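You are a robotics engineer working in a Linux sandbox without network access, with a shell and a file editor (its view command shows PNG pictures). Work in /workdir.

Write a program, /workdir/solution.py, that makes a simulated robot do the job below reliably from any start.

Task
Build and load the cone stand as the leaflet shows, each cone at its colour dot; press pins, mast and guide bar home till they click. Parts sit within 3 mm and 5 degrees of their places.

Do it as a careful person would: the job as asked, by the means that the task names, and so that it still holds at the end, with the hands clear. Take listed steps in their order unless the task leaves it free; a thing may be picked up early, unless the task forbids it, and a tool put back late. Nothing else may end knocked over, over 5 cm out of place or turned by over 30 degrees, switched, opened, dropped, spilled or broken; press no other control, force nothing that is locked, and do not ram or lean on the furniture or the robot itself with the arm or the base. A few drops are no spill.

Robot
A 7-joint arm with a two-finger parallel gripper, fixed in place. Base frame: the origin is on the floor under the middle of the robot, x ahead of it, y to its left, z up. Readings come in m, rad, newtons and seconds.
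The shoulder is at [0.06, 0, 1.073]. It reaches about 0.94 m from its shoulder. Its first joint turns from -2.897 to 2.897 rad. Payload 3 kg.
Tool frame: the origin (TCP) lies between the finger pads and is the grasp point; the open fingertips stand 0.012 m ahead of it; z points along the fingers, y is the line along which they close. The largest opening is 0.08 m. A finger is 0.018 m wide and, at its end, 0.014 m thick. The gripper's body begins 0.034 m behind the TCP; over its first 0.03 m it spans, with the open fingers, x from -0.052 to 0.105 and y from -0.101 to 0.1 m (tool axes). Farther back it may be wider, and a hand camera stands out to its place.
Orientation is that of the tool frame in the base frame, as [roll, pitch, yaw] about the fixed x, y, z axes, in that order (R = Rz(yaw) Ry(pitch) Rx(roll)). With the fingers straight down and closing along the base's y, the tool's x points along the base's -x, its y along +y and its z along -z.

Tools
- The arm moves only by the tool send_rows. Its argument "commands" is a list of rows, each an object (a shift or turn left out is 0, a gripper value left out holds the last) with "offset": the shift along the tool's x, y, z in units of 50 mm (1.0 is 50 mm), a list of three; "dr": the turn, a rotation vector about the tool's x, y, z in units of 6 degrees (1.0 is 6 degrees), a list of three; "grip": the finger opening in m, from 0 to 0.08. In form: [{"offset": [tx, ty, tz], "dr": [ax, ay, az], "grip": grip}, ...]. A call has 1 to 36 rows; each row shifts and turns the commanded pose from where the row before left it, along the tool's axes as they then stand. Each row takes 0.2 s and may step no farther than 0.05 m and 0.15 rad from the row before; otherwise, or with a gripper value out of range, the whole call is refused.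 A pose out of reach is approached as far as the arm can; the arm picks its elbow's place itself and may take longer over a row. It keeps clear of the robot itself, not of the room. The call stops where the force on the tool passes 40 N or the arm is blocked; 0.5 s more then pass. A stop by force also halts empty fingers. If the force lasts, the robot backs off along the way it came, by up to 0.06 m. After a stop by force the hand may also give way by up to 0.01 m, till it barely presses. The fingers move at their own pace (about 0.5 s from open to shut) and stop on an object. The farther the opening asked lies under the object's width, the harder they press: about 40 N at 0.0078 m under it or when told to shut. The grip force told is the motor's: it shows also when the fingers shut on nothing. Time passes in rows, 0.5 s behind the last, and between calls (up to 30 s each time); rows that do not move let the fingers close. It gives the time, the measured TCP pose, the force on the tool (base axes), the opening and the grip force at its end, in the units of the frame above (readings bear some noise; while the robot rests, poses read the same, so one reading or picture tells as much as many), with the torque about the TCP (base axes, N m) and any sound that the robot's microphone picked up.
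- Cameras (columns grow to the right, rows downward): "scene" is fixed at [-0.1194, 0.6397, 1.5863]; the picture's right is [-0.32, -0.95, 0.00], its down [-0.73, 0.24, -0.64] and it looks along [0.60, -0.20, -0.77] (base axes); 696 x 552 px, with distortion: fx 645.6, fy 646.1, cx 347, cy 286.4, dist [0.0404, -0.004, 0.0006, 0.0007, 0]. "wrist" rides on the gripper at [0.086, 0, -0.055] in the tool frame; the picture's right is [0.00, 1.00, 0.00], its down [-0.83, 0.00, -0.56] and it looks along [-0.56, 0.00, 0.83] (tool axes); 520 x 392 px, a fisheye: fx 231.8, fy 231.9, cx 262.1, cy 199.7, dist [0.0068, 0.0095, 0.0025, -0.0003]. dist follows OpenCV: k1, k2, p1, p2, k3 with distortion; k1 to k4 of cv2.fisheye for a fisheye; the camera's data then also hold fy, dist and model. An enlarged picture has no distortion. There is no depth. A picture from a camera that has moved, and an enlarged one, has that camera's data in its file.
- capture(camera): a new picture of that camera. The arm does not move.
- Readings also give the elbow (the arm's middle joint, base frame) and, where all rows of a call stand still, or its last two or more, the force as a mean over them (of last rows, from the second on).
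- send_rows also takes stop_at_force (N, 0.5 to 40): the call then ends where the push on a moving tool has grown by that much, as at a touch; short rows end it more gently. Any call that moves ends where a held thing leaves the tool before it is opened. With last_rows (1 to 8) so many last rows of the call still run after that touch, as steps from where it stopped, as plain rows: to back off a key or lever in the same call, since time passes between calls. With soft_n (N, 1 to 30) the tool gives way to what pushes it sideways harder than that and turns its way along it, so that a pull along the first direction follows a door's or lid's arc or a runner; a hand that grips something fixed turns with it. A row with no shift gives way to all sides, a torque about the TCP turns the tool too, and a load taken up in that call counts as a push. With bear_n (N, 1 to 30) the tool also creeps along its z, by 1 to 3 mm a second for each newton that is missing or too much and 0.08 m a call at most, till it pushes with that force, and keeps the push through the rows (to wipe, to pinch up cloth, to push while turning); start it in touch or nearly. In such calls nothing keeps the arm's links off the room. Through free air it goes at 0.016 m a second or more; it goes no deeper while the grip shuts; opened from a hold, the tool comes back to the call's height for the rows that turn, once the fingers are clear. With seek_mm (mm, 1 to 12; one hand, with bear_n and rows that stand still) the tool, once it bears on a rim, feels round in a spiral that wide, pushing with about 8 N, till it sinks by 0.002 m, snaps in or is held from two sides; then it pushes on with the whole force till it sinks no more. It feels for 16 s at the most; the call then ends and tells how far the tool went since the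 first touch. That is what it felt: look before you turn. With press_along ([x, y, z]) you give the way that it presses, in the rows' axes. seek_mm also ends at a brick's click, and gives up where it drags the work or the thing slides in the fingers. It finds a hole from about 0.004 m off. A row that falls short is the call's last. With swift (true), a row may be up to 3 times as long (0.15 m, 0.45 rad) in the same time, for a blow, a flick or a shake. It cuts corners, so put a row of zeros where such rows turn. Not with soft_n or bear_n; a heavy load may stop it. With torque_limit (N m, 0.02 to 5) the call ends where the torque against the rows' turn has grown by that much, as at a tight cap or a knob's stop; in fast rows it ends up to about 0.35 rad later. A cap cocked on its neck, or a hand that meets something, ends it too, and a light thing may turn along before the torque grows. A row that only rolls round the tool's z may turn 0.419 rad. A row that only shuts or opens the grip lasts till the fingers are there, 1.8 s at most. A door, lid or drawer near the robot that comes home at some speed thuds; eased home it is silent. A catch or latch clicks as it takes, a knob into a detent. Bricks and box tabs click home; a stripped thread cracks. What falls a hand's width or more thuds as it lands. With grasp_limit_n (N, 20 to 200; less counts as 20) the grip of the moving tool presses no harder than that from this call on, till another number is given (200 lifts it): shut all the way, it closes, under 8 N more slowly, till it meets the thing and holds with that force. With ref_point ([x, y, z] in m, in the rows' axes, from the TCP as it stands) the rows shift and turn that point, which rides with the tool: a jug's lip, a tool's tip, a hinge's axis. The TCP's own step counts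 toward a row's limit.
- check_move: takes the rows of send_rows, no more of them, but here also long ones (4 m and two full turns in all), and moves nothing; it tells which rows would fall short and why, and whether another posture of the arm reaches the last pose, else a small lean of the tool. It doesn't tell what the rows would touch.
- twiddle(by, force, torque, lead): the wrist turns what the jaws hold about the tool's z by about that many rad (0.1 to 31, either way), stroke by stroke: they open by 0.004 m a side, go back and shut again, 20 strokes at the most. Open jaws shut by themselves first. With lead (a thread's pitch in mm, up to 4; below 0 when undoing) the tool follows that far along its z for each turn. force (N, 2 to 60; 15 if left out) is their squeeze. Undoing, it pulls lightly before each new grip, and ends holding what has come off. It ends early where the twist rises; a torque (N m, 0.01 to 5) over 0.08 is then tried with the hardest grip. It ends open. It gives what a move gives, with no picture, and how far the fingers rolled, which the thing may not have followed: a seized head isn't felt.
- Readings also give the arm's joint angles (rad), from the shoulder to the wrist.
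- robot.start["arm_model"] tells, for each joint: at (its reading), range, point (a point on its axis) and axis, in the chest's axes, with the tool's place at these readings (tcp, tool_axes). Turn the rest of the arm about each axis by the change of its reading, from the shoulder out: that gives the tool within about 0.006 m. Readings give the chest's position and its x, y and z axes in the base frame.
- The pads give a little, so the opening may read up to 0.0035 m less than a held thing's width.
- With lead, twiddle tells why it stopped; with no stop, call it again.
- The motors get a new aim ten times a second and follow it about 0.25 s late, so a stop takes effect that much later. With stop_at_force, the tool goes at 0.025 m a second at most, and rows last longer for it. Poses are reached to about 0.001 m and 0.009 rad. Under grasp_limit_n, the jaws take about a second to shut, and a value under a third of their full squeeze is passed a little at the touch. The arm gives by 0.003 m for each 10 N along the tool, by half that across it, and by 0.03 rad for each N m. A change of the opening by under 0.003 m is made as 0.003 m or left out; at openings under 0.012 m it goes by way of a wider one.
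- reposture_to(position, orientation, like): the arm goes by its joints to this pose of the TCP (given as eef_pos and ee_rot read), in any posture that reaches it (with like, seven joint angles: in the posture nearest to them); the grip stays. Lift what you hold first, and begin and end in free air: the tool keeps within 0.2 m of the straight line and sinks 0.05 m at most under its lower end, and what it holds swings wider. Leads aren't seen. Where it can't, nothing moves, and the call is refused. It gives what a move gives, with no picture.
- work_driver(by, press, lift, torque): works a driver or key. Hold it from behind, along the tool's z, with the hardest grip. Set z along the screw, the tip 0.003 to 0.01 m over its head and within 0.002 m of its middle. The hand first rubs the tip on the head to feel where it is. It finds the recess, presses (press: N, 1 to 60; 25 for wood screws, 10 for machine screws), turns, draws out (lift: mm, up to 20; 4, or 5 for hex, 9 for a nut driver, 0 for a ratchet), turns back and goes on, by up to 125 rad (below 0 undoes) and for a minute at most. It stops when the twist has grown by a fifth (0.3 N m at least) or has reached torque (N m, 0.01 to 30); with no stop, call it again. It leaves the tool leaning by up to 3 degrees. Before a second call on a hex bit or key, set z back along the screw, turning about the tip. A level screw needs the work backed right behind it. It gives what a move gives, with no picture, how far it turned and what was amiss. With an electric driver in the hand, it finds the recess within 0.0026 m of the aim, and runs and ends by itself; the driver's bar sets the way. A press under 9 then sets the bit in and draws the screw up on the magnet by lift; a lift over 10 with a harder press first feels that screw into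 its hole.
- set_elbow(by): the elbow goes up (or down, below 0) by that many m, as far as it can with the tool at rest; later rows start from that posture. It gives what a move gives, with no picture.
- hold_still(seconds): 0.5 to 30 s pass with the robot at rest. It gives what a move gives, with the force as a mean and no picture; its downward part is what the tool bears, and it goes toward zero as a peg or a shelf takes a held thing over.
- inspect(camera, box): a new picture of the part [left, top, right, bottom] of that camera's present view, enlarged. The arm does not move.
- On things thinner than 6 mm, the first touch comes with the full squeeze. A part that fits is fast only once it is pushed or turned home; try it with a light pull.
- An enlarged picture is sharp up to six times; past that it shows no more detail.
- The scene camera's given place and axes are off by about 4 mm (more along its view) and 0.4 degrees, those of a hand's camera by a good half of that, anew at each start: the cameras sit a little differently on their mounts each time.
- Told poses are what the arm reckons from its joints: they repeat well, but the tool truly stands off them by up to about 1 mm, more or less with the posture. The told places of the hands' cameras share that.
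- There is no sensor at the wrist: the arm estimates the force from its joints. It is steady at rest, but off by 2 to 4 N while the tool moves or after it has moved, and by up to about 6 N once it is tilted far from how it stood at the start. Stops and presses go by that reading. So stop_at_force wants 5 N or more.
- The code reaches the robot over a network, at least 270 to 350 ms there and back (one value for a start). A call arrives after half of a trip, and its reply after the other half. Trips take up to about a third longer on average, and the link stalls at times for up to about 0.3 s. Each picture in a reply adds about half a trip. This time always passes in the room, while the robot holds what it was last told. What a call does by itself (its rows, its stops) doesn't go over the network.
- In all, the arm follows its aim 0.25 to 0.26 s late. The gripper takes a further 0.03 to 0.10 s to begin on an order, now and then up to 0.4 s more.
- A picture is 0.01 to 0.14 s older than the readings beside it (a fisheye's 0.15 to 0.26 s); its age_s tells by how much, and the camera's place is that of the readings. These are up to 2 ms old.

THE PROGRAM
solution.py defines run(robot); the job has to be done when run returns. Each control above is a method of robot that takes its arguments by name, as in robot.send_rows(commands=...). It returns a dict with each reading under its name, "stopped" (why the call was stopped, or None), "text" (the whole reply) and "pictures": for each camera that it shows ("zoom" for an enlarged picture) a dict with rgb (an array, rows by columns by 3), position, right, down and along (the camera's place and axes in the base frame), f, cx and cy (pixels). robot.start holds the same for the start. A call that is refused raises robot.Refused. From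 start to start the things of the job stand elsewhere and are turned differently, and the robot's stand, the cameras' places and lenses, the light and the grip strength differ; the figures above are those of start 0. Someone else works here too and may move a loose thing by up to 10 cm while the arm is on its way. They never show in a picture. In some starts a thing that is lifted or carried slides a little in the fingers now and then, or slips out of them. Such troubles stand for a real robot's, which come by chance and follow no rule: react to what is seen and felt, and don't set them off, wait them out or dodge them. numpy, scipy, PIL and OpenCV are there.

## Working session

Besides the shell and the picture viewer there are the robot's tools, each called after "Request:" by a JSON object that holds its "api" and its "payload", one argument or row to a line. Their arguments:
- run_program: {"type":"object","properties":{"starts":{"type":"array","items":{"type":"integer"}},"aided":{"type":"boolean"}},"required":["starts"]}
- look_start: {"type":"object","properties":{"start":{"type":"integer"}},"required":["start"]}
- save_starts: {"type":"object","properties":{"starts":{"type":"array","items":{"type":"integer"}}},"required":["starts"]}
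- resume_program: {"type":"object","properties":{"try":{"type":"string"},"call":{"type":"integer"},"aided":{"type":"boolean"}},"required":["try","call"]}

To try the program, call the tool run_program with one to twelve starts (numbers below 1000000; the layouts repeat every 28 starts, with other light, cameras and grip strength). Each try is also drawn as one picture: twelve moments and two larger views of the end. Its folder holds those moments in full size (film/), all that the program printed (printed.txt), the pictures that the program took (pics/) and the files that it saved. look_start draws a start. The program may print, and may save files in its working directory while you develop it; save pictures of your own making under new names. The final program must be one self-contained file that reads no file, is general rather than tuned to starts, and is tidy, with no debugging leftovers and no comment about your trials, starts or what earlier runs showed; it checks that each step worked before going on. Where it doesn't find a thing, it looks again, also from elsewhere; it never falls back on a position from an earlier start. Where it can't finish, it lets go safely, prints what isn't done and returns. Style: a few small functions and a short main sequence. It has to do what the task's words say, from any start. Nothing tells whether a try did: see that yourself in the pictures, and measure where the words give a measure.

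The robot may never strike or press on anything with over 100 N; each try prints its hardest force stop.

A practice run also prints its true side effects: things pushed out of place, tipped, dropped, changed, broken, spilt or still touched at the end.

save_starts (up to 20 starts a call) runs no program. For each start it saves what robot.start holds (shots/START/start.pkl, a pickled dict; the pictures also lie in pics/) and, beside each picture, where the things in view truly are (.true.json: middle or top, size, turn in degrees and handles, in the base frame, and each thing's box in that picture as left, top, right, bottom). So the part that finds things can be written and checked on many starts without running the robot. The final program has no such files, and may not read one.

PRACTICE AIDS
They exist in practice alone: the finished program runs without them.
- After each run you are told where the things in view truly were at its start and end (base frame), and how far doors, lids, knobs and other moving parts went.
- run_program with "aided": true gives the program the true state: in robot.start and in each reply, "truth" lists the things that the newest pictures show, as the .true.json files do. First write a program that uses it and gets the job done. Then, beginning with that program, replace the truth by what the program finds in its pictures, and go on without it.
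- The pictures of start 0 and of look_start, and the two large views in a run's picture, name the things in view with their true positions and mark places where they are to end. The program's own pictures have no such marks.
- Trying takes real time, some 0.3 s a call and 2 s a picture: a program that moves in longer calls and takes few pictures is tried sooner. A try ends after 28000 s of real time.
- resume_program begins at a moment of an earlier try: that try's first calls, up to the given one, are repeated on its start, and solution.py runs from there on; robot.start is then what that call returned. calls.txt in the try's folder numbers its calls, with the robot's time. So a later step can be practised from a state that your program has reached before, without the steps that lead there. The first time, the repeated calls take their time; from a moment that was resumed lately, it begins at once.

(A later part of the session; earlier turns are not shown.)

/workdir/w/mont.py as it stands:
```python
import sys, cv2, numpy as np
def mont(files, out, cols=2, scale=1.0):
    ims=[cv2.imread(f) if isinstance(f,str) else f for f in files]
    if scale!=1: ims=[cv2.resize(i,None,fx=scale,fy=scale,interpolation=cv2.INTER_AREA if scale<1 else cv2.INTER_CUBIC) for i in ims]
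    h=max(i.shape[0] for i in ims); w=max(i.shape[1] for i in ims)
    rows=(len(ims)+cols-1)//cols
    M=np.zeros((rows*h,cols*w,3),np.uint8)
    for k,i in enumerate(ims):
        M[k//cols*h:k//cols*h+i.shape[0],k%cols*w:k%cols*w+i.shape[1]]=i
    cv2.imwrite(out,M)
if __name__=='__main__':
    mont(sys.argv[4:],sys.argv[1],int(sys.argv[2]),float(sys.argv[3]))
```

```bash
cd /workdir; cat src/30_camera.py src/40_fit.py src/50_arm.py
```

```text
# ---------------------------------------------------------------- pictures

class View:
    """A picture and its camera, corrected by `mount` (a shift and a turn in the camera's axes)."""

    def __init__(self, data, mount=np.zeros(6)):
        u, _, v = np.linalg.svd(np.stack([data["right"], data["down"], data["along"]], 1))
        self.told = Pose(data["position"], u @ v)
        self.pose = self.told.nudged(mount)
        self.f = np.array([data["f"], data.get("fy", data["f"])])
        self.centre = np.array([data["cx"], data["cy"]])
        self.model, self.dist = data.get("model"), data.get("dist")
        self.rgb, self.blurs = data["rgb"], {}
        self.hidden = np.zeros(self.rgb.shape[:2], np.uint8)
        if self.model == "fisheye":
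            rows, columns = np.indices(self.hidden.shape)
            self.hidden[np.hypot(columns - data["cx"], rows - data["cy"]) > 1.08 * data["f"]] = 1

    def pixels(self, points):
        q = self.pose.inv(points)
        if self.model == "fisheye":
            r = np.maximum(np.hypot(q[..., 0], q[..., 1]), 1e-9)
            t = np.arctan2(r, q[..., 2])
            flat = q[..., :2] * (t * np.polyval([*self.dist[::-1], 1], t * t) / r)[..., None]
        else:
            flat = q[..., :2] / np.maximum(q[..., 2:], 1e-3)
            if self.model:
                flat = flat * (1 + self.dist[0] * (flat ** 2).sum(-1, keepdims=True))
        return flat * self.f + self.centre

    def on_level(self, pixels, height):
        """The points at a height that the pixels show (not for the fisheye)."""
        flat = (pixels - self.centre) / self.f
        if self.model:
            flat = flat / (1 + self.dist[0] * (flat ** 2).sum(-1, keepdims=True))
        rays = np.c_[flat, np.ones(len(flat))] @ self.pose.R.T
        return self.pose.p + rays * (height - self.pose.p[2]) / np.minimum(rays[:, 2:], -1e-3)

    def hide(self, points):
        """Leave out what the hull of these points covers."""
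        points = points[self.pose.inv(points)[:, 2] > 0.005]
        if len(points):
            hull = cv2.convexHull(np.clip(self.pixels(points), -30000, 30000).astype("i4"))
            cv2.fillConvexPoly(self.hidden, hull, 1)

    def shows(self, pixels):
        height, width = self.hidden.shape
        x, y = np.moveaxis(np.round(pixels).astype(int), -1, 0)
        inside = (x > 1) & (y > 1) & (x < width - 2) & (y < height - 2)
        return inside & (self.hidden[np.clip(y, 0, height - 1), np.clip(x, 0, width - 1)] == 0)

    def blurred(self, sigma):
        level = max(-1, round(2 * np.log2(sigma)))
        if level not in self.blurs:
            self.blurs[level] = cv2.GaussianBlur(self.rgb.astype("f4"), (0, 0), 2 ** (level / 2))
        return self.blurs[level]


def sample(image, pixels):
    """The image's values at a table of pixels."""
    return cv2.remap(image, pixels.astype("f4"), None, cv2.INTER_LINEAR, borderMode=cv2.BORDER_REPLICATE)


# ---------------------------------------------------------------- fitting outlines to pictures

STEPS = np.arange(-12, 13)


def outline(shape, pose, view):
    """The edge points that a camera sees, and their outward normals across the line of sight."""
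    sight = pose.inv(view.pose.p) - shape.at
    a, b = (shape.face_a * sight).sum(1) > 0, (shape.face_b * sight).sum(1) > 0
    keep = np.flatnonzero(((a != b) & shape.convex) | (a & b & shape.sharp))
    for box in shape.bulk:
        walls = (box[:, None] - shape.at[keep]) / sight[keep]
        keep = keep[np.maximum(walls.min(0).max(1), 0) > walls.max(0).min(1)]
    keep = keep[view.shows(view.pixels(pose(shape.at[keep])))]
    normal = unit(np.cross(shape.along[keep], sight[keep]))
    normal *= np.where(((shape.face_a[keep] + shape.face_b[keep]) * normal).sum(1) < 0, -1, 1)[:, None]
    return pose(shape.at[keep]), normal @ pose.R.T


def edge_strength(view, points, normals, step):
    """Edges met across each outline point: their offsets (in steps) and strengths (0 to 1)."""
    at = view.pixels(points)
    across = view.pixels(points + normals * step) - at
    image = view.blurred(0.6 * np.median(np.linalg.norm(across, axis=1)))
    line = at[:, None] + across[:, None] * np.arange(STEPS[0] - 2, STEPS[-1] + 3)[:, None]
    aside = across[:, None, ::-1] * (1.5, -1.5)
    left, right = sample(image, line + aside), sample(image, line - aside)
    seen = (left + right + sample(image, line)) / 3
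    level = np.sqrt(np.median(seen.mean(2), axis=1)[:, None] / 128 + 0.1)
    change = np.linalg.norm(seen[:, 2:] - seen[:, :-2], axis=2) / level
    slant = np.linalg.norm(left - right, axis=2)[:, 1:-1] / level
    before, here, after = change[:, :-2], change[:, 1:-1], change[:, 2:]
    offset = STEPS + np.clip((after - before) / (2 * np.maximum(2 * here - before - after, 1e-6)), -0.5, 0.5)
    clear = np.maximum(here - slant[:, 1:-1], 0) ** 2
    return offset, clear / (clear + 12 ** 2) * (here >= before) * (here > after)


def best_step(slopes, offsets, strengths, so_far, wide):
    """The step of the pose that brings most outline points onto edges, and how well each then lies on one."""
    table = np.pad(np.minimum(ndimage.gaussian_filter1d(strengths, 1, axis=1, mode="constant"), 0.4), ((0, 0), (1, 1)))

    def best(tries):
        index = np.clip(np.round(tries @ slopes.T) - STEPS[0] + 1, 0, len(STEPS) + 1).astype(int)
        return tries[(table[np.arange(len(table)), index].mean(1) - 0.002 * ((so_far + tries) ** 2).sum(1)).argmax()]

    def near(width):
        return strengths * np.exp(-0.5 * ((offsets - (slopes @ step)[:, None]) / width) ** 2)

    step, random = np.zeros(6), np.random.default_rng(0)
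    for scale in np.array([1, 0.5, 0.25])[:3 * wide] * min(1, 9 / np.abs(slopes).sum(1).mean()):
        step = best(np.r_[[step], step + random.normal(size=(400, 6)) * scale])
    for way in np.linalg.eigh(slopes.T @ slopes)[1].T[::-1]:
        step = best(step + np.linspace(-8, 8, 17)[:, None] * way / max(np.abs(slopes @ way).max(), 5))
    for width in (2, 1.5, 1.5, 1, 1, 1):
        pull = near(width)
        weight = pull.sum(1) / (pull.sum(1) + 0.3) / (4 * width ** 2)
        aim = (pull * offsets).sum(1) / (pull.sum(1) + 1e-9)
        step = np.linalg.solve((slopes.T * weight) @ slopes + np.eye(6), slopes.T @ (weight * aim) - so_far)
    return step, near(2).max(1)


def descend(shape, guess, views, frame, spread, finest):
    """Step from coarse edges to fine ones; the pose reached, and the share of the outline that lies on an edge."""
    local, total = frame.inv @ guess, np.zeros(6)
    sway = np.linalg.norm(np.cross(local(shape.at)[::7, None], np.diag(spread[3:])), axis=2).max()
    pitch = max(np.linalg.norm(spread[:3]) + sway, 4 * finest) / 6
    for stage, pitch in enumerate([pitch, *np.geomspace(pitch, finest, 2 + int(np.log2(max(pitch / finest, 1))))]):
        now, found = frame.nudged(total * spread), []
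        for view in views:
            at, normal = outline(shape, now @ local, view)
            if len(at):
                slopes = np.c_[normal @ now.R, np.cross(at - now.p, normal) @ now.R] * spread / pitch
                found.append((slopes, *edge_strength(view, at, normal, pitch)))
        if sum(len(one[0]) for one in found) < 20:
            return guess, 0.0
        step, on_edge = best_step(*map(np.concatenate, zip(*found)), total, stage < 2)
        total = total + step
    return frame.nudged(total * spread) @ local, float(on_edge.sum() / (len(on_edge) + 30))


def fit(shape, guess, views, frame, shifts, turns, finest=0.15 * MM, tries=0):
    """The pose that lays the outline on the pictures' edges, and how well it does.

    The guess may be off by about `shifts` (mm) along and `turns` (degrees) round the axes of `frame`.
    Further tries set out from near the guess and from near the best pose so far.
    """
    spread, random = np.r_[np.multiply(shifts, MM), np.multiply(turns, DEG)], np.random.default_rng(0)
    best = descend(shape, guess, views, frame, spread, finest)
    for number in range(tries):
        start = frame.nudged(random.normal(size=6) * spread * 0.7 * (number > 0)) @ frame.inv @ (guess, best[0])[number % 2]
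        best = fittest([best, descend(shape, start, views, frame, 0.4 * spread, finest)])
    return best


def refit(part, views, shifts, turns, finest=0.15 * MM, tries=0):
    """The part where the pictures show it, and how well it fits.  It may be off across and up, in lean and in yaw."""
    kind, shape = part.kind, part.kind.shape
    frame = Pose(part.middle, turn(Z * np.arctan2(part.along[1], part.along[0])))
    if part.planted:
        frame.p, shape = part.pose(Z * kind.sunk / 2), edges_of(shape, shape.at[:, 2] > kind.sunk)
    turns = (turns[0] * (4 if kind is BAR else 1), turns[0], 0 if kind.round and part.upright else turns[1])
    pose, quality = fit(shape, part.pose, views, frame, (shifts[0], *shifts), turns, finest, tries)
    return Part(kind, pose), quality


def fittest(fits):
    return max(fits, key=lambda one: one[1])


def end_for_end(part, views):
    """A pin has to go in by its blunt end, and only the outlines of its ends tell which that is."""
    def quality(pin):
        return sum(fit(end, pin.pose, views, pin.pose, (0.4, 0.4, 1), (0, 0, 0), 0.1 * MM, 3)[1] for end in PIN_ENDS)

    return part.flipped if part.kind is PIN and quality(part.flipped) > quality(part) + 0.03 else part


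# ---------------------------------------------------------------- the arm

LENS = Pose((0.086, 0, -0.055), np.c_[Y, turn(Y * -34.2 * DEG) @ -X, turn(Y * -34.2 * DEG) @ Z])
PALM = block((-21, 21), (-102, 102), (-100, -34), 6)
HAND = np.r_[PALM, block((-32, 32), (-102, 102), (-100, -60), 8), block((-52, -31), (-18, 18), (-85, -47), 6),
             block((75, 107), (-14, 14), (-80, -47), 6), block((30, 80), (-6, 6), (-100, -66), 6),
             block((-46, 46), (-65, 90), (-160, -100), 10), block((-48, 48), (-48, 48), (-270, -160), 12)]
FINGER = np.r_[block((-9.5, 9.5), (0, 14), (-8, 12), 4), block((-10.5, 10.5), (0, 26), (-36, -8), 4)]
BALL = unit(block((-1, 1), (-1, 1), (-1, 1), 0.3))


def fingers(opening):
    return [(FINGER + Y * opening / 2) * (1, side, 1) for side in (1, -1)]


def facing(yaw, tilt=0.0):
    """Tool axes with the fingers down, the camera looking toward `yaw` and the tips swung that way by `tilt`."""
    return turn(Z * yaw) @ turn(Y * (np.pi - tilt))


def yaw_of(R):
    return np.arctan2(-R[0, 1], R[1, 1])


def wrapped(a):
    return (a + np.pi) % (2 * np.pi) - np.pi


class Joints:
    """The arm's joints: they tell in advance which poses it reaches, and where its wrist then is."""

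    def __init__(self, start):
        model = start["arm_model"]
        chest = Pose(start["chest position"], np.transpose(start["chest axes"]))
        self.at, (self.low, self.high) = np.array(model["at"]), np.transpose(model["range"]) + [[0.1], [-0.1]]
        self.low[3] = 0.75  # the elbow keeps a little bend
        self.points, self.axes = chest(model["point"]), np.array(model["axis"]) @ chest.R.T
        self.tool = chest @ Pose(model["tcp"], np.transpose(model["tool_axes"]))

    def bearing(self, pose):
        return np.arctan2(*(pose.p - self.points[0])[1::-1])

    def twist(self, pose):
        """Roughly the last joint's angle at a pose."""
        middle = (self.low[6] + self.high[6]) / 2
        return middle + wrapped(self.bearing(pose) - yaw_of(pose.R) - middle)

    def forward(self, q):
        R, p, points, axes = np.tile(np.eye(3), (len(q), 1, 1)), np.zeros((len(q), 3)), [], []
        for j in range(7):
            axes.append(R @ self.axes[j])
            points.append(R @ self.points[j] + p)
            step = Rotation.from_rotvec(axes[j] * (q[:, j:j + 1] - self.at[j])).as_matrix()
            R, p = step @ R, np.einsum("nij,nj->ni", step, p - points[j]) + points[j]
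        return R @ self.tool.p + p, R @ self.tool.R, np.stack(points, 1), np.stack(axes, 1)

    def solve(self, poses, q=None):
        """For each pose: whether it is reached, the joint angles, and points on the wrist."""
        goal_p, goal_R = np.array([pose.p for pose in poses]), np.array([pose.R for pose in poses])
        if q is None:
            q = np.array([(self.bearing(pose), 0.3, 0, 1.8, 0, 1.0, self.twist(pose)) for pose in poses])
        for _ in range(20):
            p, R, points, axes = self.forward(q)
            miss = np.c_[goal_p - p, 0.3 * Rotation.from_matrix(goal_R @ R.swapaxes(1, 2)).as_rotvec()]
            J = np.concatenate([np.cross(axes, p[:, None] - points), 0.3 * axes], 2)
            step = (J @ np.linalg.solve(J.swapaxes(1, 2) @ J + 2e-4 * np.eye(6), miss[..., None]))[..., 0]
            q = np.clip(q + step / np.maximum(np.abs(step).max(1, keepdims=True) / 0.4, 1), self.low, self.high)
        wrist = [points[:, 5, None] + axes[:, 5, None] * side + 0.055 * BALL for side in (-0.06, 0, 0.06)]
        return np.linalg.norm(miss, axis=1) < 1.5 * MM, q, np.concatenate(wrist, 1)

    def allow(self, path):
        """Whether each pose of a path is reached, if need be from the posture at the pose before."""
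        reached, q, _ = self.solve(path)
        return reached.all() or (reached | self.solve(path, np.r_[q[:1], q[:-1]])[0]).all()

    def effort(self, q):
        """What speaks against postures: joints near their ends, a swung elbow, a straight or twisted wrist."""
        cramp = np.maximum(0.35 - np.minimum(q - self.low, self.high - q), 0).sum(1)
        wound = (q[:, 6] < self.low[6] + 0.25) | (q[:, 6] > self.high[6] - 0.25)
        return 2 * cramp + 2 * wound + q[:, 2] ** 2 + 2 * np.maximum(0.2 - q[:, 5], 0) + 0.05 * q[:, 6] ** 2

    def line(self, a, b, step=0.04):
        """Poses that ease from a to b in a straight line, turning the way that the last joint allows."""
        spin = wrapped(self.bearing(b) - self.bearing(a)) - self.twist(b) + self.twist(a)
        lean = Rotation.from_matrix(a.R.T @ turn(-Z * spin) @ b.R).as_rotvec()
        rows = max(np.linalg.norm(b.p - a.p), 0.3 * (abs(spin) + np.linalg.norm(lean))) / step
        pace = np.ones(max(int(np.ceil(rows)), 1) + (rows > 1.5))
        if len(pace) > 2:
            pace[[0, -1]] = 0.5
        return [Pose(a.p + (b.p - a.p) * t, turn(Z * spin * t) @ a.R @ turn(lean * t))
                for t in np.cumsum(pace) / pace.sum()]


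def as_rows(path):
    steps = [a.inv @ b for a, b in zip(path, path[1:])]
    return [{"offset": (s.p / 0.05).tolist(), "dr": (Rotation.from_matrix(s.R).as_rotvec() / (6 * DEG)).tolist()}
            for s in steps]


class Arm:
    """Moves the tool and takes pictures.  `pose` is where the tool was last sent, as the wrist camera tells it."""

    def __init__(self, robot):
        self.robot, self.reading, self.joints = robot, robot.start, Joints(robot.start)
        self.fisheye, self.mount = View(robot.start["pictures"]["wrist"]), np.zeros(6)
        self.offset, self.clicked = Pose((0, 0, 0)), False
        self.centre = np.zeros(3)  # where pictures show the middle between the fingers, in the tool's frame
        self.pose = self.measured

    @property
    def reckoned(self):
        return Pose(self.reading["eef_pos"], Rotation.from_euler("xyz", self.reading["ee_rot"]).as_matrix())

    @property
    def measured(self):
        return self.offset @ self.reckoned

    @property
    def opening(self):
        return self.reading["gripper_width"]

    def follow(self, path, grip=None, **options):
        """Run through the poses; False if something stopped the tool on the way."""
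        for first in range(0, len(path), 36):
            part = path[first:first + 36]
            rows = as_rows([self.pose, *part])
            if grip is not None:
                rows[0]["grip"] = float(grip)
            self.reading = self.robot.send_rows(commands=rows, **options)
            self.clicked |= "snap" in str(self.reading.get("heard"))
            if self.reading["stopped"] or any("out of reach" in key for key in self.reading):
                self.pose = self.measured
                return False
            self.pose = part[-1]
        return True

    def go(self, *stops, **options):
        """Move in straight lines from stop to stop, and come to rest at each."""
        legs = zip((self.pose, *stops), stops)
        return self.follow([pose for a, b in legs for pose in [*self.joints.line(a, b), b]], **options)

    def ease(self, *stops, **options):
        """Like `go`, but making up for how far the tool now stands off."""
        self.pose = self.measured
        return self.go(*stops, **options)

    def settle(self, pose):
        """Go to a pose as exactly as can be."""
        self.go(pose)
        for _ in range(3):
            if np.linalg.norm((self.measured.p - pose.p)[:2]) > 0.35 * MM:
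                self.ease(pose)

    def feel(self, way, reach):
        """Bear lightly on a rim and feel round for the hole."""
        self.follow([self.pose] * 2, bear_n=9, seek_mm=reach, press_along=(way @ self.pose.R).tolist())
        self.pose = self.measured

    @property
    def askew(self):
        """Whether the elbow has wandered to one side."""
        return abs(self.reading["joint angles"][2]) > 0.7

    def straighten(self):
        like = self.joints.solve([self.pose])[1][0].tolist()
        with suppress(self.robot.Refused):
            self.reading = self.robot.reposture_to(position=self.reading["eef_pos"], orientation=self.reading["ee_rot"], like=like)
            self.pose = self.measured

    def grip(self, opening):
        if not self.follow([self.pose] * 4, grip=opening, grasp_limit_n=200):
            self.follow([self.pose] * 3, grip=opening)

    def holds(self, kind):
        """Whether the fingers press on something that wide.  On felt the force flickers, so it is read again."""
        for _ in range(2):
            if self.reading["gripper_force"] < 0.7:
                self.reading = self.robot.hold_still(seconds=0.5)
        return self.opening > kind.width / 2 and self.reading["gripper_force"] >= 0.7

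    def looks(self, part):
        """An enlarged picture of a part, and of a long part a second one of what lies near its foot."""
        skin = part.skin
        reach = np.linalg.norm(skin - part.pose.p, axis=1)
        return [self.look(points) for points in [skin, skin[reach < 0.055]][:1 + (reach.max() > 0.125)]]

    def look(self, points=None):
        """A wrist picture, enlarged round the points if some are given and in view."""
        low = high = [0, 0]
        if points is not None:
            self.fisheye.pose = (self.pose @ LENS).nudged(self.mount)
            pixels, size = self.fisheye.pixels(points), self.fisheye.hidden.shape[::-1]
            low, high = np.clip([pixels.min(0) - 12, pixels.max(0) + 12], 0, size).astype(int).tolist()
        if min(np.subtract(high, low)) < 10:
            view = View(self.robot.capture(camera="wrist")["pictures"]["wrist"], self.mount)
        else:
            view = View(self.robot.inspect(camera="wrist", box=low + high)["pictures"]["zoom"], self.mount)
        self.pose = view.told @ LENS.inv
        self.offset = self.pose @ self.reckoned.inv
        for body in [PALM, *fingers(self.opening)]:
            view.hide(self.pose(body))
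        return view
```

```bash
cd /workdir; cat src/60_base.py src/70_survey.py; cat build.sh; cat w/dbg.py; cat w/inj.py; cat w/t38.py; cat w/t68.py
```

```text
# ---------------------------------------------------------------- finding the base

MARKS = np.r_[HOLES, DOTS]
BASE_HEIGHT = 0.77  # roughly; the spacing of the marks tells it exactly


def spots(view, size):
    """Pixels of the round spots, about `size` pixels wide, that stand out from a plain ground."""
    ground = cv2.medianBlur(view.rgb, 2 * int(1.5 * size) + 1)
    depth = 1 - (view.blurred(0.7) / (ground + 1.0)).min(-1)
    labels, found = ndimage.label(depth > 0.22)[0], [np.zeros((0, 2))]
    for number, box in enumerate(ndimage.find_objects(labels), 1):
        spot = labels[box] == number
        if 0.1 < spot.sum() / size ** 2 < 3 and spot.mean() > 0.55:
            weight = np.clip(depth[box] / np.percentile(depth[box][spot], 40) - 0.2, 0, 0.6)
            y, x = ndimage.center_of_mass(weight * ndimage.binary_dilation(spot))
            found.append([(x + box[1].start, y + box[0].start)])
    return np.concatenate(found)


def find_marks(view, height):
    """The base's rough pose from one picture and the pixels of its marks (nan where not seen), or None."""
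    middle = view.on_level(np.array([view.rgb.shape[1::-1]]) / 2, height)
    pixels = spots(view, min(9 * MM * view.f[0] / view.pose.inv(middle)[0, 2], 40))
    places = view.on_level(pixels, height)
    colours = sample(view.blurred(0.7), pixels[None])[0].max(1) if len(pixels) else []
    best, most = None, 6
    for a, b in itertools.permutations(places, 2):
        scale = np.linalg.norm(b - a) / np.linalg.norm(HOLES[3] - HOLES[0])
        if abs(scale - 1) < 0.08:
            base = Pose((a + b) / 2, np.c_[unit(b - a), np.cross(Z, unit(b - a)), Z])
            local = base.inv(places) / scale
            base.p = view.pose.p + (base.p - view.pose.p) / scale
            misses, index = cKDTree(local).query(MARKS)
            seen, on_base = misses < 4 * MM, (np.abs(local[:, :2]) < (0.145, 0.038)).all(1).sum()
            worth = 1.5 * seen.sum() - 0.5 * on_base
            if worth >= most and colours[index[:4]].mean() < colours[index[4:]].mean():
                best, most = (base, np.where(seen[:, None], pixels[index], np.nan)), worth
    return best


def base_guesses(arm):
    """Rough poses of the base: from the scene camera, then from both cameras as the arm swings over the table."""
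    start, views = arm.pose, [View(arm.robot.start["pictures"]["scene"])]
    for bearing in (20, 50, 80, -10, -40, None):
        yield from (found[0] for found in (find_marks(view, BASE_HEIGHT) for view in views) if found)
        if bearing is not None:
            arm.go(Pose((0, 0, 0), turn(Z * bearing * DEG)) @ Pose(start.p + 0.05 * X, facing(0)))
            views = [View(arm.robot.capture(camera="scene")["pictures"]["scene"]),
                     arm.look(arm.pose(grid((-0.2, 0.05), (-0.2, 0.2), [0.25])))]


def measure_base(guess, sightings):
    """The base's pose and how the camera sits on its mount, from the marks seen from several sides."""
    def base_at(x):
        return guess.nudged(np.r_[x[6:9], 0, 0, x[9]])

    def misses(x):
        marks, errors = base_at(x)(MARKS), []
        for view, pixels in sightings:
            view.pose = view.told.nudged(x[:6])
            errors.append((view.pixels(marks) - pixels) / view.f * view.pose.inv(marks)[:, 2:])
        return np.r_[np.nan_to_num(np.ravel(errors)) / MM, x[:6] / 0.02]

    x = least_squares(misses, np.zeros(10), loss="soft_l1", f_scale=0.3, x_scale=MM).x
    return base_at(x), x[:6], np.percentile(np.abs(misses(x)), 90) * MM


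# ---------------------------------------------------------------- finding things on the table

def tints(view, base):
    """A picture's colours in the terms of COLOURS."""
    logs = np.log(view.blurred(0.7) + 8)
    board = view.pixels(base(grid(np.arange(-0.38, 0.38, 0.01), np.arange(-0.14, 0.16, 0.01), [BOARD])))
    logs -= np.median(sample(logs, board[None])[0, view.shows(board)], axis=0)
    return logs @ np.array([[1, -1, 0], [0, -1, 1], [1 / 3, 1 / 3, 1 / 3]], "f4").T


def novelty(now, before):
    """How surely each pixel has changed between the tints of two pictures from one place."""
    around = np.ones((3, 3))
    change = np.maximum(np.maximum(now - cv2.dilate(before, around), cv2.erode(before, around) - now), 0)
    return cv2.GaussianBlur(np.minimum(np.linalg.norm(change * np.float32([12, 12, 6]), axis=-1), 1), (0, 0), 0.8)


def streaks(tint):
    """How clearly and which way a picture is streaked at each pixel: a vector at twice the angle of the slope."""
    y, x = np.gradient(tint[..., 2])
    across, diagonal, total = (cv2.GaussianBlur(one, (0, 0), 1.5) for one in (x * x - y * y, 2 * x * y, x * x + y * y))
    return np.dstack([across, diagonal]) / (total[..., None] + 0.05 ** 2)


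class Volume:
    """The space over the table, and how each cell of it looks in pictures from several sides."""
    CELL, CORNER, SIZE = 5 * MM, np.array([-0.56, -0.24, TABLE]), (240, 130, 28)

    def __init__(self, base, views, before=()):
        self.base, self.views, self.tints = base, views, [tints(view, base) for view in views]
        self.changes = [novelty(now, then) for now, then in zip(self.tints, before)]
        self.cells = self.CORNER + self.CELL * np.moveaxis(np.indices(self.SIZE), 0, -1)
        points = base(self.cells.reshape(self.SIZE[0], -1, 3))
        self.pixels = [view.pixels(points).astype("f4") for view in views]
        self.weights = np.float32([view.shows(pixels) * 0.3 / np.linalg.norm(points - view.pose.p, axis=-1)
                                   for view, pixels in zip(views, self.pixels)]).reshape(-1, *self.SIZE)

    def votes(self, images):
        return np.reshape([sample(*pair) for pair in zip(images, self.pixels)], self.weights.shape) * (self.weights > 0)

    def poll(self, images, doubt=0.3):
        return (self.votes(images) * self.weights).sum(0) / (doubt + self.weights.sum(0))

    def likeness(self, colour):
        middle, tolerance = np.float32(COLOURS[colour])
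        return [np.exp(-0.7 * np.square(np.square((tint - middle) / tolerance)).sum(-1)) for tint in self.tints]

    def search(self, like, inside, outside, rests, least):
        """Poses, best first, that put the points `inside` on high values of `like` and those `outside` on low ones."""
        like = np.pad(np.moveaxis(like, 2, 0), ((0, 0), (60, 60), (60, 60)), "edge")

        def mean_at(points):
            index = np.round((points - Z * TABLE) / self.CELL).astype(int) + (60, 60, 0)
            return sum(like[np.clip(k, 0, len(like) - 1), i:i + self.SIZE[0], j:j + self.SIZE[1]]
                       for i, j, k in index) / len(index)

        worth = np.array([mean_at(rest(inside)) - mean_at(rest(outside)) for rest in rests])
        best = worth.max(0)
        peaks = np.argwhere((best == ndimage.maximum_filter(best, 9)) & (best > least))
        return [self.base @ rests[worth[:, i, j].argmax()].shifted(self.cells[i, j, 0] * (1, 1, 0))
                for i, j in sorted(peaks, key=lambda peak: -best[tuple(peak)])]

    def guesses(self, kind, count, levels=(BOARD, TABLE)):
        """Where parts of a kind seem to stand or lie, going by their colour."""
        like, yaws = self.poll(self.likeness(kind.colour)), [turn(Z * a * DEG) for a in range(0, 360, 10)]
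        if kind is BAR:
            along, top = np.arange(-0.125, 0.126, 0.01), [0.025]
            inside = grid(along, [0], top)
            outside = np.r_[grid(along, (-0.015, 0.015), top), grid([-0.14, 0.14] * 8, [0], top)]
            ways = [[Pose(Z * z, turn(Z * a * DEG)) for z in levels for a in range(0, 180, 4)]]
            like, count = like * (np.abs(self.cells[..., :2]) > (0.17, 0.055)).any(-1), 1
        else:
            some = np.random.default_rng(0).choice(len(kind.shape.at), 80)
            at, outward = kind.shape.at[some], unit(kind.shape.face_a + kind.shape.face_b)[some]
            inside, outside = at - 3 * MM * outward, at + 10 * MM * outward
            lying = [Pose(Z * (z + kind.width / 2), R @ turn(X * np.pi / 2)) @ Pose(-Z * kind.length / 2)
                     for z in levels for R in yaws]
            ways = [[Pose(Z * z) for z in levels], lying][:1 if kind is PAD else 2]
        return [Part(kind, pose) for rests in ways for pose in self.search(like, inside, outside, rests, 0.12)[:count]]

    def newness(self, part):
        """How much the pictures have changed where they show a part."""
        return np.mean([sample(change, view.pixels(part.skin[None, ::5])) for change, view in zip(self.changes, self.views)])

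    def rods(self, kind, count):
        """Where thin parts of a kind seem to lie at any angle, going by the streaks that are new."""
        images = [streaks(tint) * (change * (view.hidden == 0))[..., None]
                  for tint, change, view in zip(self.tints, self.changes, self.views)]
        length, random = np.ptp(kind.shape.skin @ kind.long_way), np.random.default_rng(0)

        def worth(middles, ways):
            line, total = middles[:, None] + ways[:, None] * np.linspace(-0.5, 0.5, 13)[:, None] * length, 0
            for view, image in zip(self.views, images):
                pixels = view.pixels(line)
                x, y = np.moveaxis(unit(np.diff(pixels, axis=1)), -1, 0)
                seen = sample(image, (pixels[:, 1:] + pixels[:, :-1]) / 2)
                total += seen[..., 0] * (y * y - x * x) - seen[..., 1] * 2 * x * y
            return np.sqrt(np.maximum(total, 0) / len(images)).mean(1)

        odds = self.poll([np.linalg.norm(image, axis=-1) for image in images], 1).astype(float).ravel() ** 4 + 1e-12
        middles = self.base(random.choice(self.cells.reshape(-1, 3), 10000, p=odds / odds.sum()))
        ways = unit(random.normal(size=middles.shape))
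        for scale in np.geomspace(10, 1, 40) * MM:
            across, along, sway = random.normal(size=(3, 2, *ways.shape)) * scale
            middles = np.concatenate([middles, *(middles + across / 2 + ways * along[..., :1] * 2)])
            ways = np.concatenate([ways, *unit(ways + sway * 2 / length)])
            order = np.argsort(-worth(middles, ways))
            best = order[np.sort(np.unique(np.round(middles[order] / 0.012), axis=0, return_index=True)[1])[:500]]
            middles, ways = middles[best], ways[best]
        own = Pose(Z * kind.length / 2, heading(kind.long_way)).inv
        return apart([Part(kind, Pose(middle, heading(way)) @ own) for middle, way in zip(middles, ways)])[:count]

    def cones_by_dots(self):
        """The kinds of cone in the order of the coloured dots."""
        white = np.array(COLOURS["white"][0])
        seen = np.median([sample(tint, view.pixels(self.base(DOTS))[None])[0] for view, tint in zip(self.views, self.tints)], 0)
        return max(itertools.permutations(CONES), key=lambda order: (
            unit((seen - white)[:, :2]) * unit(([COLOURS[kind.colour][0] for kind in order] - white)[:, :2])).sum())

    def furniture(self):
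        """Points on top of the leaflet and the basket, which are found by how they cover the table."""
        x, y = np.moveaxis(self.cells[..., 0, :2], -1, 0)
        covered = (1 - self.votes(self.likeness("table")).max(0)[..., 0]) * ((np.abs(x) > 0.395) | (y > 0.175)) * (y > 0)
        basket = covered * (self.poll(self.likeness("green"))[..., :16].max(2) > 0.4) > 0.5
        basket = ndimage.binary_opening(ndimage.binary_closing(basket, iterations=3), np.ones((12, 12)))
        tops = self.cells[basket, 0][:, None] + block((-4, 4), (-4, 4), (99, 100), 2)
        rests = [Pose(Z * TABLE, turn(Z * a * DEG)) for a in range(-30, 31, 2)]
        along = np.arange(-0.2, 0.21, 0.01)
        leaflet = self.search((covered * ~basket * (np.abs(x) < 0.4))[..., None], grid(along, (0.008, 0.03), [0]),
                              np.r_[grid(along, [-0.008], [0]), grid((-0.22, 0.22), (0.01, 0.02, 0.03, 0.04), [0])],
                              rests, 0.25)
        sheet = block((-215, 215), (0, 305), (0, 1), 1.5) @ turn(X * 60 * DEG).T
        return np.concatenate([self.base(tops.reshape(-1, 3)), *(pose(sheet) for pose in leaflet[:1])])


def jolted(part, random):
    """Another pose in which a part would look much the same."""
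    kind, size = part.kind, np.linalg.norm(part.skin - part.middle, axis=1).max()
    sway, slide = {HOLDER: (0.8, 6), BAR: (0.01, 18)}.get(kind, (9 * MM / size, 6))
    if not kind.round:
        part = part.moved(0, part.along * random.uniform(0, 2 * np.pi))
    elif random.random() < 0.5:
        part = part.flipped
    return part.moved((random.normal(size=3) * 3 + part.along * random.normal() * slide) * MM, random.normal(size=3) * sway)


def recognise(guess, views, sure):
    """The part that fits best near a guess, and how well.  The tries end once the fit is `sure`."""
    random, bar = np.random.default_rng(0), guess.kind is BAR
    best = refit(guess, views, (4, 4), (1 if bar else 5, 6), 0.4 * MM)
    for number in range(150 if bar and best[1] > 0.15 else 30):
        if best[1] >= sure:
            break
        other = jolted((guess, best[0], best[0])[number % 3], random)
        best = fittest([best, refit(other, views, (4, 4), (2, 2) if bar else (10, 10), 0.4 * MM)])
    return best


def convincing(part, quality):
    return quality > (0.1 if part.kind is BAR else 0.13)


def find(homes, guesses, views, ground):
    """The parts that fit the wide pictures well near their homes or the guesses, best first."""
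    found = [refit(home, views, (1.5, 0.3), (0.5, 1), 0.4 * MM) for home in homes]
    for guess in guesses:
        if not any(quality > 0.2 + 0.1 * (part.kind is HOLDER) and same_place(part, guess) for part, quality in found):
            found.append(recognise(guess, views, 0))
            if guess.kind is HOLDER and found[-1][1] > 0.1:
                found.append(recognise(found[-1][0], views, 0.33))
    return apart(levelled(part, ground.base) for part, quality in sorted(found, key=lambda one: -one[1])
                 if convincing(part, quality) and ground.lift(part.skin, 2 * MM) > -6 * MM)


def levelled(part, base):
    """A part that all but stands or lies on the base, the board, the table or a peg is taken to do so."""
    part = max(part.ends, key=lambda end: end.pose.axis[2])
    kind, axis = part.kind, part.pose.axis
    R = heading(axis) if kind.round else part.pose.R
    rest = axis * (1, 1, 0) if kind.sunk else Z
    if angle(axis, rest) < 4 * DEG:
        R = swing(axis, rest) @ R
    part = Part(kind, Pose(part.middle, R) @ Pose(-Z * kind.length / 2))
    gaps = np.array([0, BOARD, TABLE, *PEGS[:kind is PAD, 2]]) - base.inv(part.skin)[:, 2].min()
    gap = min(gaps, key=abs)
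    return Part(kind, part.pose.shifted(Z * gap)) if abs(gap) < 4 * MM and (part.lying or not kind.sunk) else part


def same_place(a, b):
    return a.kind is b.kind and np.linalg.norm(a.middle - b.middle) < 0.03


def apart(parts):
    """The parts, without those that are in the place of an earlier one."""
    kept = []
    for part in parts:
        if not any(same_place(part, other) for other in kept):
            kept.append(part)
    return kept


#!/bin/sh
cd /workdir; cat src/[0-9]*.py "$@" > solution.py


import pickle, traceback
np.set_printoptions(precision=1,suppress=True,linewidth=200)
_N=[0]; _B=[None]; _DROP=[None]; _RNG=[None]; _LEFT=[0]
_INJECT={}; _MOST=0
def note(*a):
    with open('notes.txt','a') as f: print(f'[{_N[0]}]',*[round(x,4) if isinstance(x,float) else x for x in a],file=f)
def tell(p):
    b=_B[0].base
    return p.kind.name[:4].strip()+'(%.0f,%.0f,%.0f|%.0f^%.0f)'%(*b.inv(p.middle)*1e3,angle(p.pose.axis,Z)/DEG,np.arctan2(*(b.R.T@p.pose.R@p.kind.long_way)[1::-1])/DEG)
def _cold(x):
    if isinstance(x,View): return ('view',dict(x.__dict__,told=(x.told.p,x.told.R),pose=(x.pose.p,x.pose.R),blurs={},rgb=cv2.imencode('.png',x.rgb)[1],hidden=np.packbits(x.hidden),shape=x.hidden.shape))
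    if isinstance(x,Pose): return ('pose',(x.p,x.R))
    if isinstance(x,Part): return ('part',(x.kind.name,x.pose.p,x.pose.R))
    if isinstance(x,(list,tuple)): return ('list',[_cold(y) for y in x])
    return ('raw',x)
def keep(tag,*a):
    with open('log.pkl','ab') as f: pickle.dump((tag,_N[0],_cold(a)),f)
_init=Bench.__init__
def _new(s,r): _init(s,r); _B[0]=s
Bench.__init__=_new
_pick=pick
def pick(bench,part,grasp):
    _DROP[0]=None
    if not _pick(bench,part,grasp): return False
    if _LEFT[0]>0 and _RNG[0].random()<_INJECT.get(part.kind.name.split()[-1],0): _DROP[0]=int(_RNG[0].integers(2,12)); _LEFT[0]-=1
    return True
class _Spy:
    def __init__(s,r): s.r=r; s.start=r.start; s.Refused=r.Refused
    def __getattr__(s,name):
        def call(**k):
            drop=name=='send_rows' and _DROP[0] is not None
            if drop:
                rows=[dict(r) for r in k['commands']]; i=min(_DROP[0],len(rows)-1); _DROP[0]=None
                rows[i]['grip']=min(_B[0].arm.opening+0.014,0.08); k=dict(commands=rows[:i+2]); note('  INJECT',i,'of',len(rows))
            r=getattr(s.r,name)(**k); _N[0]+=1
            if drop: r=dict(r,stopped='injected',gripper_force=0.0)
            if r.get('stopped') and 'as was asked' not in r['stopped']: note('  STOPPED',r['stopped'][:200])
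            if r.get('heard'): note('  HEARD',r['heard'])
            for key in r:
                if 'reach' in key: note('  REACH',key,r[key])
            if 'joint angles' in r: keep('q',name,list(r['joint angles']),list(r['eef_pos']),list(r['ee_rot']),r['gripper_width'],r['gripper_force'],r['time_s'])
            if r.get('truth'): keep('truth',str(r['truth']))
            return r
        return call
_advance=advance
def advance(b):
    keep('state',b.loose,list(b.fitted.values()),[(k.name,i) for k,i in b.jobs],b.posts,b.arm.mount,b.base,b.stations,b.arm.offset,b.arm.pose,b.arm.clicked,b.suspects)
    return _advance(b)
_stock=Bench.take_stock
def _take(b):
    _stock(b); keep('start',{k:v for k,v in b.arm.robot.start.items() if k!='truth'},b.furniture)
Bench.take_stock=_take
_SEED=[0]
_run=run
def run(robot):
    _RNG[0]=np.random.default_rng(int(robot.start['pictures']['wrist']['rgb'].sum())+_SEED[0]); _LEFT[0]=_MOST
    try: _run(_Spy(robot))
    except Exception: print(traceback.format_exc()[-900:])
_INJECT=dict(pin=0.08,pad=0.05,holder=0.1,cone=0.2,mast=0.7,bar=0.55); _MOST=4
# offline: plan on from a logged state
exec(open('w/t33.py').read())
def _jobs(b,fitted,jobs):
    K={k.name:k for k in COUNTS}; b.fitted={(p.kind,min(range(5),key=lambda i:np.linalg.norm(b.target(p.kind,i).middle-p.middle))):p for p in fitted}
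    rank=lambda j:[PIN.shape is j[0].shape,j[0] is PAD,j[0] is HOLDER,j[0] in CONES,j[0] is MAST,j[0] is BAR].index(True)
    b.leaflet=sorted(list(b.fitted)+[(K[k],i) for k,i in jobs],key=rank)
def restored(run,call):
    class R: pass
    r=R(); st=next(log(run,['start'])); r.start=st[2]; b=Bench(r); b.furniture=st[3]
    S=[x for x in log(run,['state']) if x[1]==call][-1]
    b.loose,fitted,jobs,b.posts,b.arm.mount,b.base,b.stations,b.arm.offset,b.arm.pose,b.arm.clicked,b.suspects=S[2:]
    _jobs(b,fitted,jobs); BASE[0]=b.base
    return b
if sys.argv[0].endswith('t38.py'):
    b=restored(sys.argv[1],int(sys.argv[2])); t0=time.time(); print(*map(tell,b.loose)); print(finish(b),'%.0fs'%(time.time()-t0),*['\n    '+l for l in LOG])
exec(open('w/t38.py').read())
run,call,p,R=pickle.load(open('w/fallen.pkl','rb'))[0]
b=restored(run,call); b.loose=[x for x in b.loose if x.kind is not BAR]; p=Part(BAR,Pose(p,R)); b.loose.append(p)
J=b.arm.joints; room=b.relief(due(b,BAR)[:-1],[p]); *earlier,target=due(b,BAR)
for spot in itertools.islice(free_spots(room,p,1),7):
    rel=b.relief([*earlier,spot],[p]); print(tell(spot),np.round(b.base.inv.R@spot.pose.axis,1))
    for h in holds(spot,target):
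        if h.tool.p[2]>0.01 or abs(h.tool.R[2,1])>0.01: continue
        for s in BAR.spins:
            pose=h.end.pose@s@h.tool
            if pose.axis[2]>-0.45: continue
            rise=rel.lift(pose(hand(BAR.opening)),4*MM)+2*MM; g=best_pose(J,rel,[pose],hand(BAR.opening),h.give); r=np.nan
            if g.pose: r=plan_release(J,rel,squared(Part(BAR,g.pose.inv@spot.pose)),target).cost
            print('     tilt%.0f yaw%.0f rise %.1f/%.1f'%(angle(pose.axis,-Z)/DEG,yaw_of((b.base.inv@pose).R)/DEG,rise*1e3,h.give*1e3),'%.1f %.1f %.1f'%(h.cost,g.cost,r))
```

```bash
cd /workdir; cat w/t33.py; cat w/t57.py; cat w/dev.py | head -80; ls shots | head -80 | tr '\n' ' '; ls runs | tail -30 | tr '\n' ' '
```

```text
# offline: stock and the whole plan, with moves that always work
exec(open('w/dev.py').read())
import os
start=pickle.load(open('shots/0/start.pkl','rb')); LOG=[]
def fake(bench,part,grasp,seat):
    J=bench.arm.joints; rel=bench.relief(); g=grasp.pose
    route(J,rel,bench.arm.pose,g,hand(.08),0.1)
    end=min(part.ends,key=lambda e:np.linalg.norm(e.pose(Z*part.kind.grips[0][0])-g.p))
    load=squared(Part(part.kind,g.inv@end.pose)); bench.loose.remove(part); rel=bench.relief()
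    r=plan_release(J,rel,load,seat)
    if r.pose is None: raise Trouble('no room after squaring')
    route(J,rel,g,r.pose,np.r_[hand(part.kind.width),load.skin],TABLE); bench.arm.pose=r.pose
    d=lambda c:f'yaw{yaw_of((bench.base.inv@c.pose).R)/DEG:.0f} tilt{angle(c.pose.axis,-Z)/DEG:.0f} up{c.rise*1e3:.0f}'
    if grasp.cost>1.5 or not any(same_place(seat,bench.target(part.kind,i)) for i in range(5)): LOG.append(f'{tell(part)}->{tell(seat)} c{grasp.cost:.1f} {d(grasp)} | {d(r)}')
    bench.loose.append(Part(seat.kind,seat.pose)); bench.arm.clicked=np.linalg.norm(load.pose.inv.p[:2])<6*MM
fit_part=move_part=fake
def push(bench,part,start,end):
    shift=end.p-start.p
    LOG.append(f'push {tell(part)} by {np.round(bench.base.inv.R@shift*1e3)} yaw{yaw_of((bench.base.inv@start).R)/DEG:.0f} tilt{angle(start.axis,-Z)/DEG:.0f}')
    part.pose=part.pose.shifted(shift)
def _search(s): raise Trouble('search')
Bench.search=_search; Bench.travel=lambda s,g:None
note=lambda *a:None
def stocked(n):
    class R: pass
    r=R(); r.start=start; b=Bench(r); f=f'w/stock{n}.pkl'
    if not os.path.exists(f):
        V,base,mount,err,S=survey(n); vs=[V[f'fish{i}'] for i in range(6)]; BASE[0]=b.base=base
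        b.measure=lambda g:vs; globals()['base_guesses']=lambda arm:[base]
        b.take_stock()
        pickle.dump(((base.p,base.R),b.furniture,[(p.kind.name,p.pose.p,p.pose.R) for p in b.loose],[(k.name,i) for k,i in b.jobs]),open(f,'wb'))
    base,b.furniture,loose,jobs=pickle.load(open(f,'rb')); BASE[0]=b.base=Pose(*base)
    b.loose=[Part(KINDS[k],Pose(p,R)) for k,p,R in loose]; b.leaflet=[(KINDS[k],i) for k,i in jobs]; b.posts=[b.base@Pose(p) for p in (*HOLES,SOCKET)]
    return b
def finish(b,until=0):
    try:
        while len(b.jobs)>until:
            for _ in range(20):
                if advance(b): break
            else: return 'LOOP'
        return 'ok'
    except Trouble as t: return f'FAIL {b.jobs[0][0].name} {t}'
if __name__=='__main__' and sys.argv[0].endswith('t33.py'):
  for n in map(int,sys.argv[1:]):
    t0=time.time(); b=stocked(n); LOG.clear(); print(n,len(b.loose),[tell(p) for p in b.loose if not p.upright],finish(b),'%.0fs'%(time.time()-t0),*['\n    '+l for l in LOG],flush=True)
exec(open('w/t38.py').read())
def go(b,name):
    LOG.clear(); t0=time.time(); print(name,finish(b),'%.0fs'%(time.time()-t0),*['\n    '+l for l in LOG],flush=True)
b=restored('037_start122',358)
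p=[p for p in b.loose if p.kind is PIN][0]; p.pose=p.flipped.pose; b.arm.clicked=False; print(tell(p)); go(b,'pin')
for run,call,p,R in pickle.load(open('w/fallen.pkl','rb')):
    b=restored(run,call); b.loose=[x for x in b.loose if x.kind is not BAR]; p=Part(BAR,Pose(p,R)); b.loose.append(p); go(b,run)
import glob,pickle,sys,json,time
sys.path.insert(0,'/workdir/w')
from mont import mont
for _f in sorted(glob.glob('/workdir/src/[0-9]*.py')): exec(compile(open(_f).read(),_f,'exec'))
np.set_printoptions(precision=4,suppress=True,linewidth=170)
def draw(view,items,scale=1):
    im=cv2.resize(view.rgb[...,::-1],None,fx=scale,fy=scale,interpolation=cv2.INTER_CUBIC).copy()
    for it in items:
        edges,pose=it[:2]; col=it[2] if len(it)>2 else (0,255,0)
        at,n=outline(edges,pose,view)
        for u in (view.pixels(at)+0.5)*scale-0.5: cv2.circle(im,tuple(np.round(u*16).astype(int).tolist()),10,col,-1,cv2.LINE_AA,4)
    return im
def thaw(d):
    v=View.__new__(View); v.__dict__.update(d); v.told=Pose(*d['told']); v.pose=v.told; v.blurs={}; return v
def survey(n,run='009'):
    D=pickle.load(open(f'runs/{run}_start{n}/log.pkl','rb'))
    V={t:thaw(d) for t,d,w in D['log']}; guess=Pose(*D['base'])
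    S=[(v,m[1]) for t,v in V.items() if t.startswith('base') for m in [find_marks(v,0.77)] if m]
    base,mount,err=measure_base(guess,S)
    for v in V.values():
        v.pose=v.told.nudged(mount)
        if v.model=='fisheye':
            r,c=np.indices(v.hidden.shape); v.hidden[np.hypot(c-v.centre[0],r-v.centre[1])>1.08*v.f[0]]=1
        for b in [PALM,*fingers(0.08)]: v.hide((v.told@LENS.inv)(b))
    return V,base,mount,err,S
def truth(n):
    T=json.load(open(f'shots/{n%28}/pics/000_scene.true.json'))['things']+json.load(open(f'shots/{n%28}/pics/000_wrist.true.json'))['things']
    return list({tuple(t['centre']):t for t in T}.values())
KINDS={k.name:k for k in COUNTS}
def note(*a): print(*a)
def keep(*a): pass
BASE=[None]
def tell(p): return p.kind.name[:4].strip()+'(%.0f,%.0f,%.0f|%.0f^%.0f)'%(*BASE[0].inv(p.middle)*1e3,angle(p.pose.axis,Z)/DEG,np.arctan2(*(BASE[0].R.T@p.pose.R@p.kind.long_way)[1::-1])/DEG)
def _warm(x):
    t,d=x
    if t=='view':
        v=View.__new__(View); v.__dict__.update(d); v.told=Pose(*d['told']); v.pose=Pose(*d['pose']); v.rgb=cv2.imdecode(d['rgb'],1); v.hidden=np.unpackbits(d['hidden'])[:d['shape'][0]*d['shape'][1]].reshape(d['shape']); v.blurs={}; return v
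    if t=='pose': return Pose(*d)
    if t=='part': return Part(KINDS[d[0]],Pose(*d[1:]))
    if t=='list': return [_warm(y) for y in d]
    return d
def log(run,tags=None):
    f=open(glob.glob(f'runs/{run}/log.pkl')[0],'rb')
    while True:
        try: t,n,a=pickle.load(f)
        except EOFError: return
        if tags is None or t in tags: yield (t,n,*_warm(a))
def realign(old,view):
    """an old picture as if taken from the place of a new one (for logs whose stations differ)"""
    rows, cols = np.indices(view.hidden.shape)
    flat=(np.stack([cols,rows],-1)-view.centre)/view.f
    t=np.linalg.norm(flat,axis=-1,keepdims=True)
    ray=np.concatenate([np.sinc(t/np.pi)*flat,np.cos(t)],-1)@view.pose.R.T
    pts=view.pose.p+ray*np.clip((0.76-view.pose.p[2])/np.minimum(ray[...,2:],-0.2),0,1)
    return lambda im: sample(im,np.stack([cols,rows],-1)+old.pixels(pts)-view.pixels(pts))
def true_at(run,n,base):
    T={}
    for t,m,s in log(run,['truth']):
        if n-13<=m<=n:
            for th in eval(s): T[th['name'],tuple(np.round(np.array(th['centre'])/0.004))]=th
    return [(th['name'],base.inv(th['centre'])*1e3,th.get('tilt')) for th in T.values()]
def fitted_at(run,n): return [b for t,m,v,a,b in log(run,['check']) if m<=n]
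0 1 10 11 12 13 2 3 4 5 6 7 8 9 029_start29 030_start28 031_start28 032_start28 033_start28 034_start29 035_start61 035_start64 035_start66 035_start67 035_start68 035_start69 035_start85 035_start86 036_start114 036_start61 036_start68 036_start69 036_start85 036_start95 037_start112 037_start113 037_start115 037_start116 037_start118 037_start119 037_start121 037_start122 038_start122 039_start119 
```

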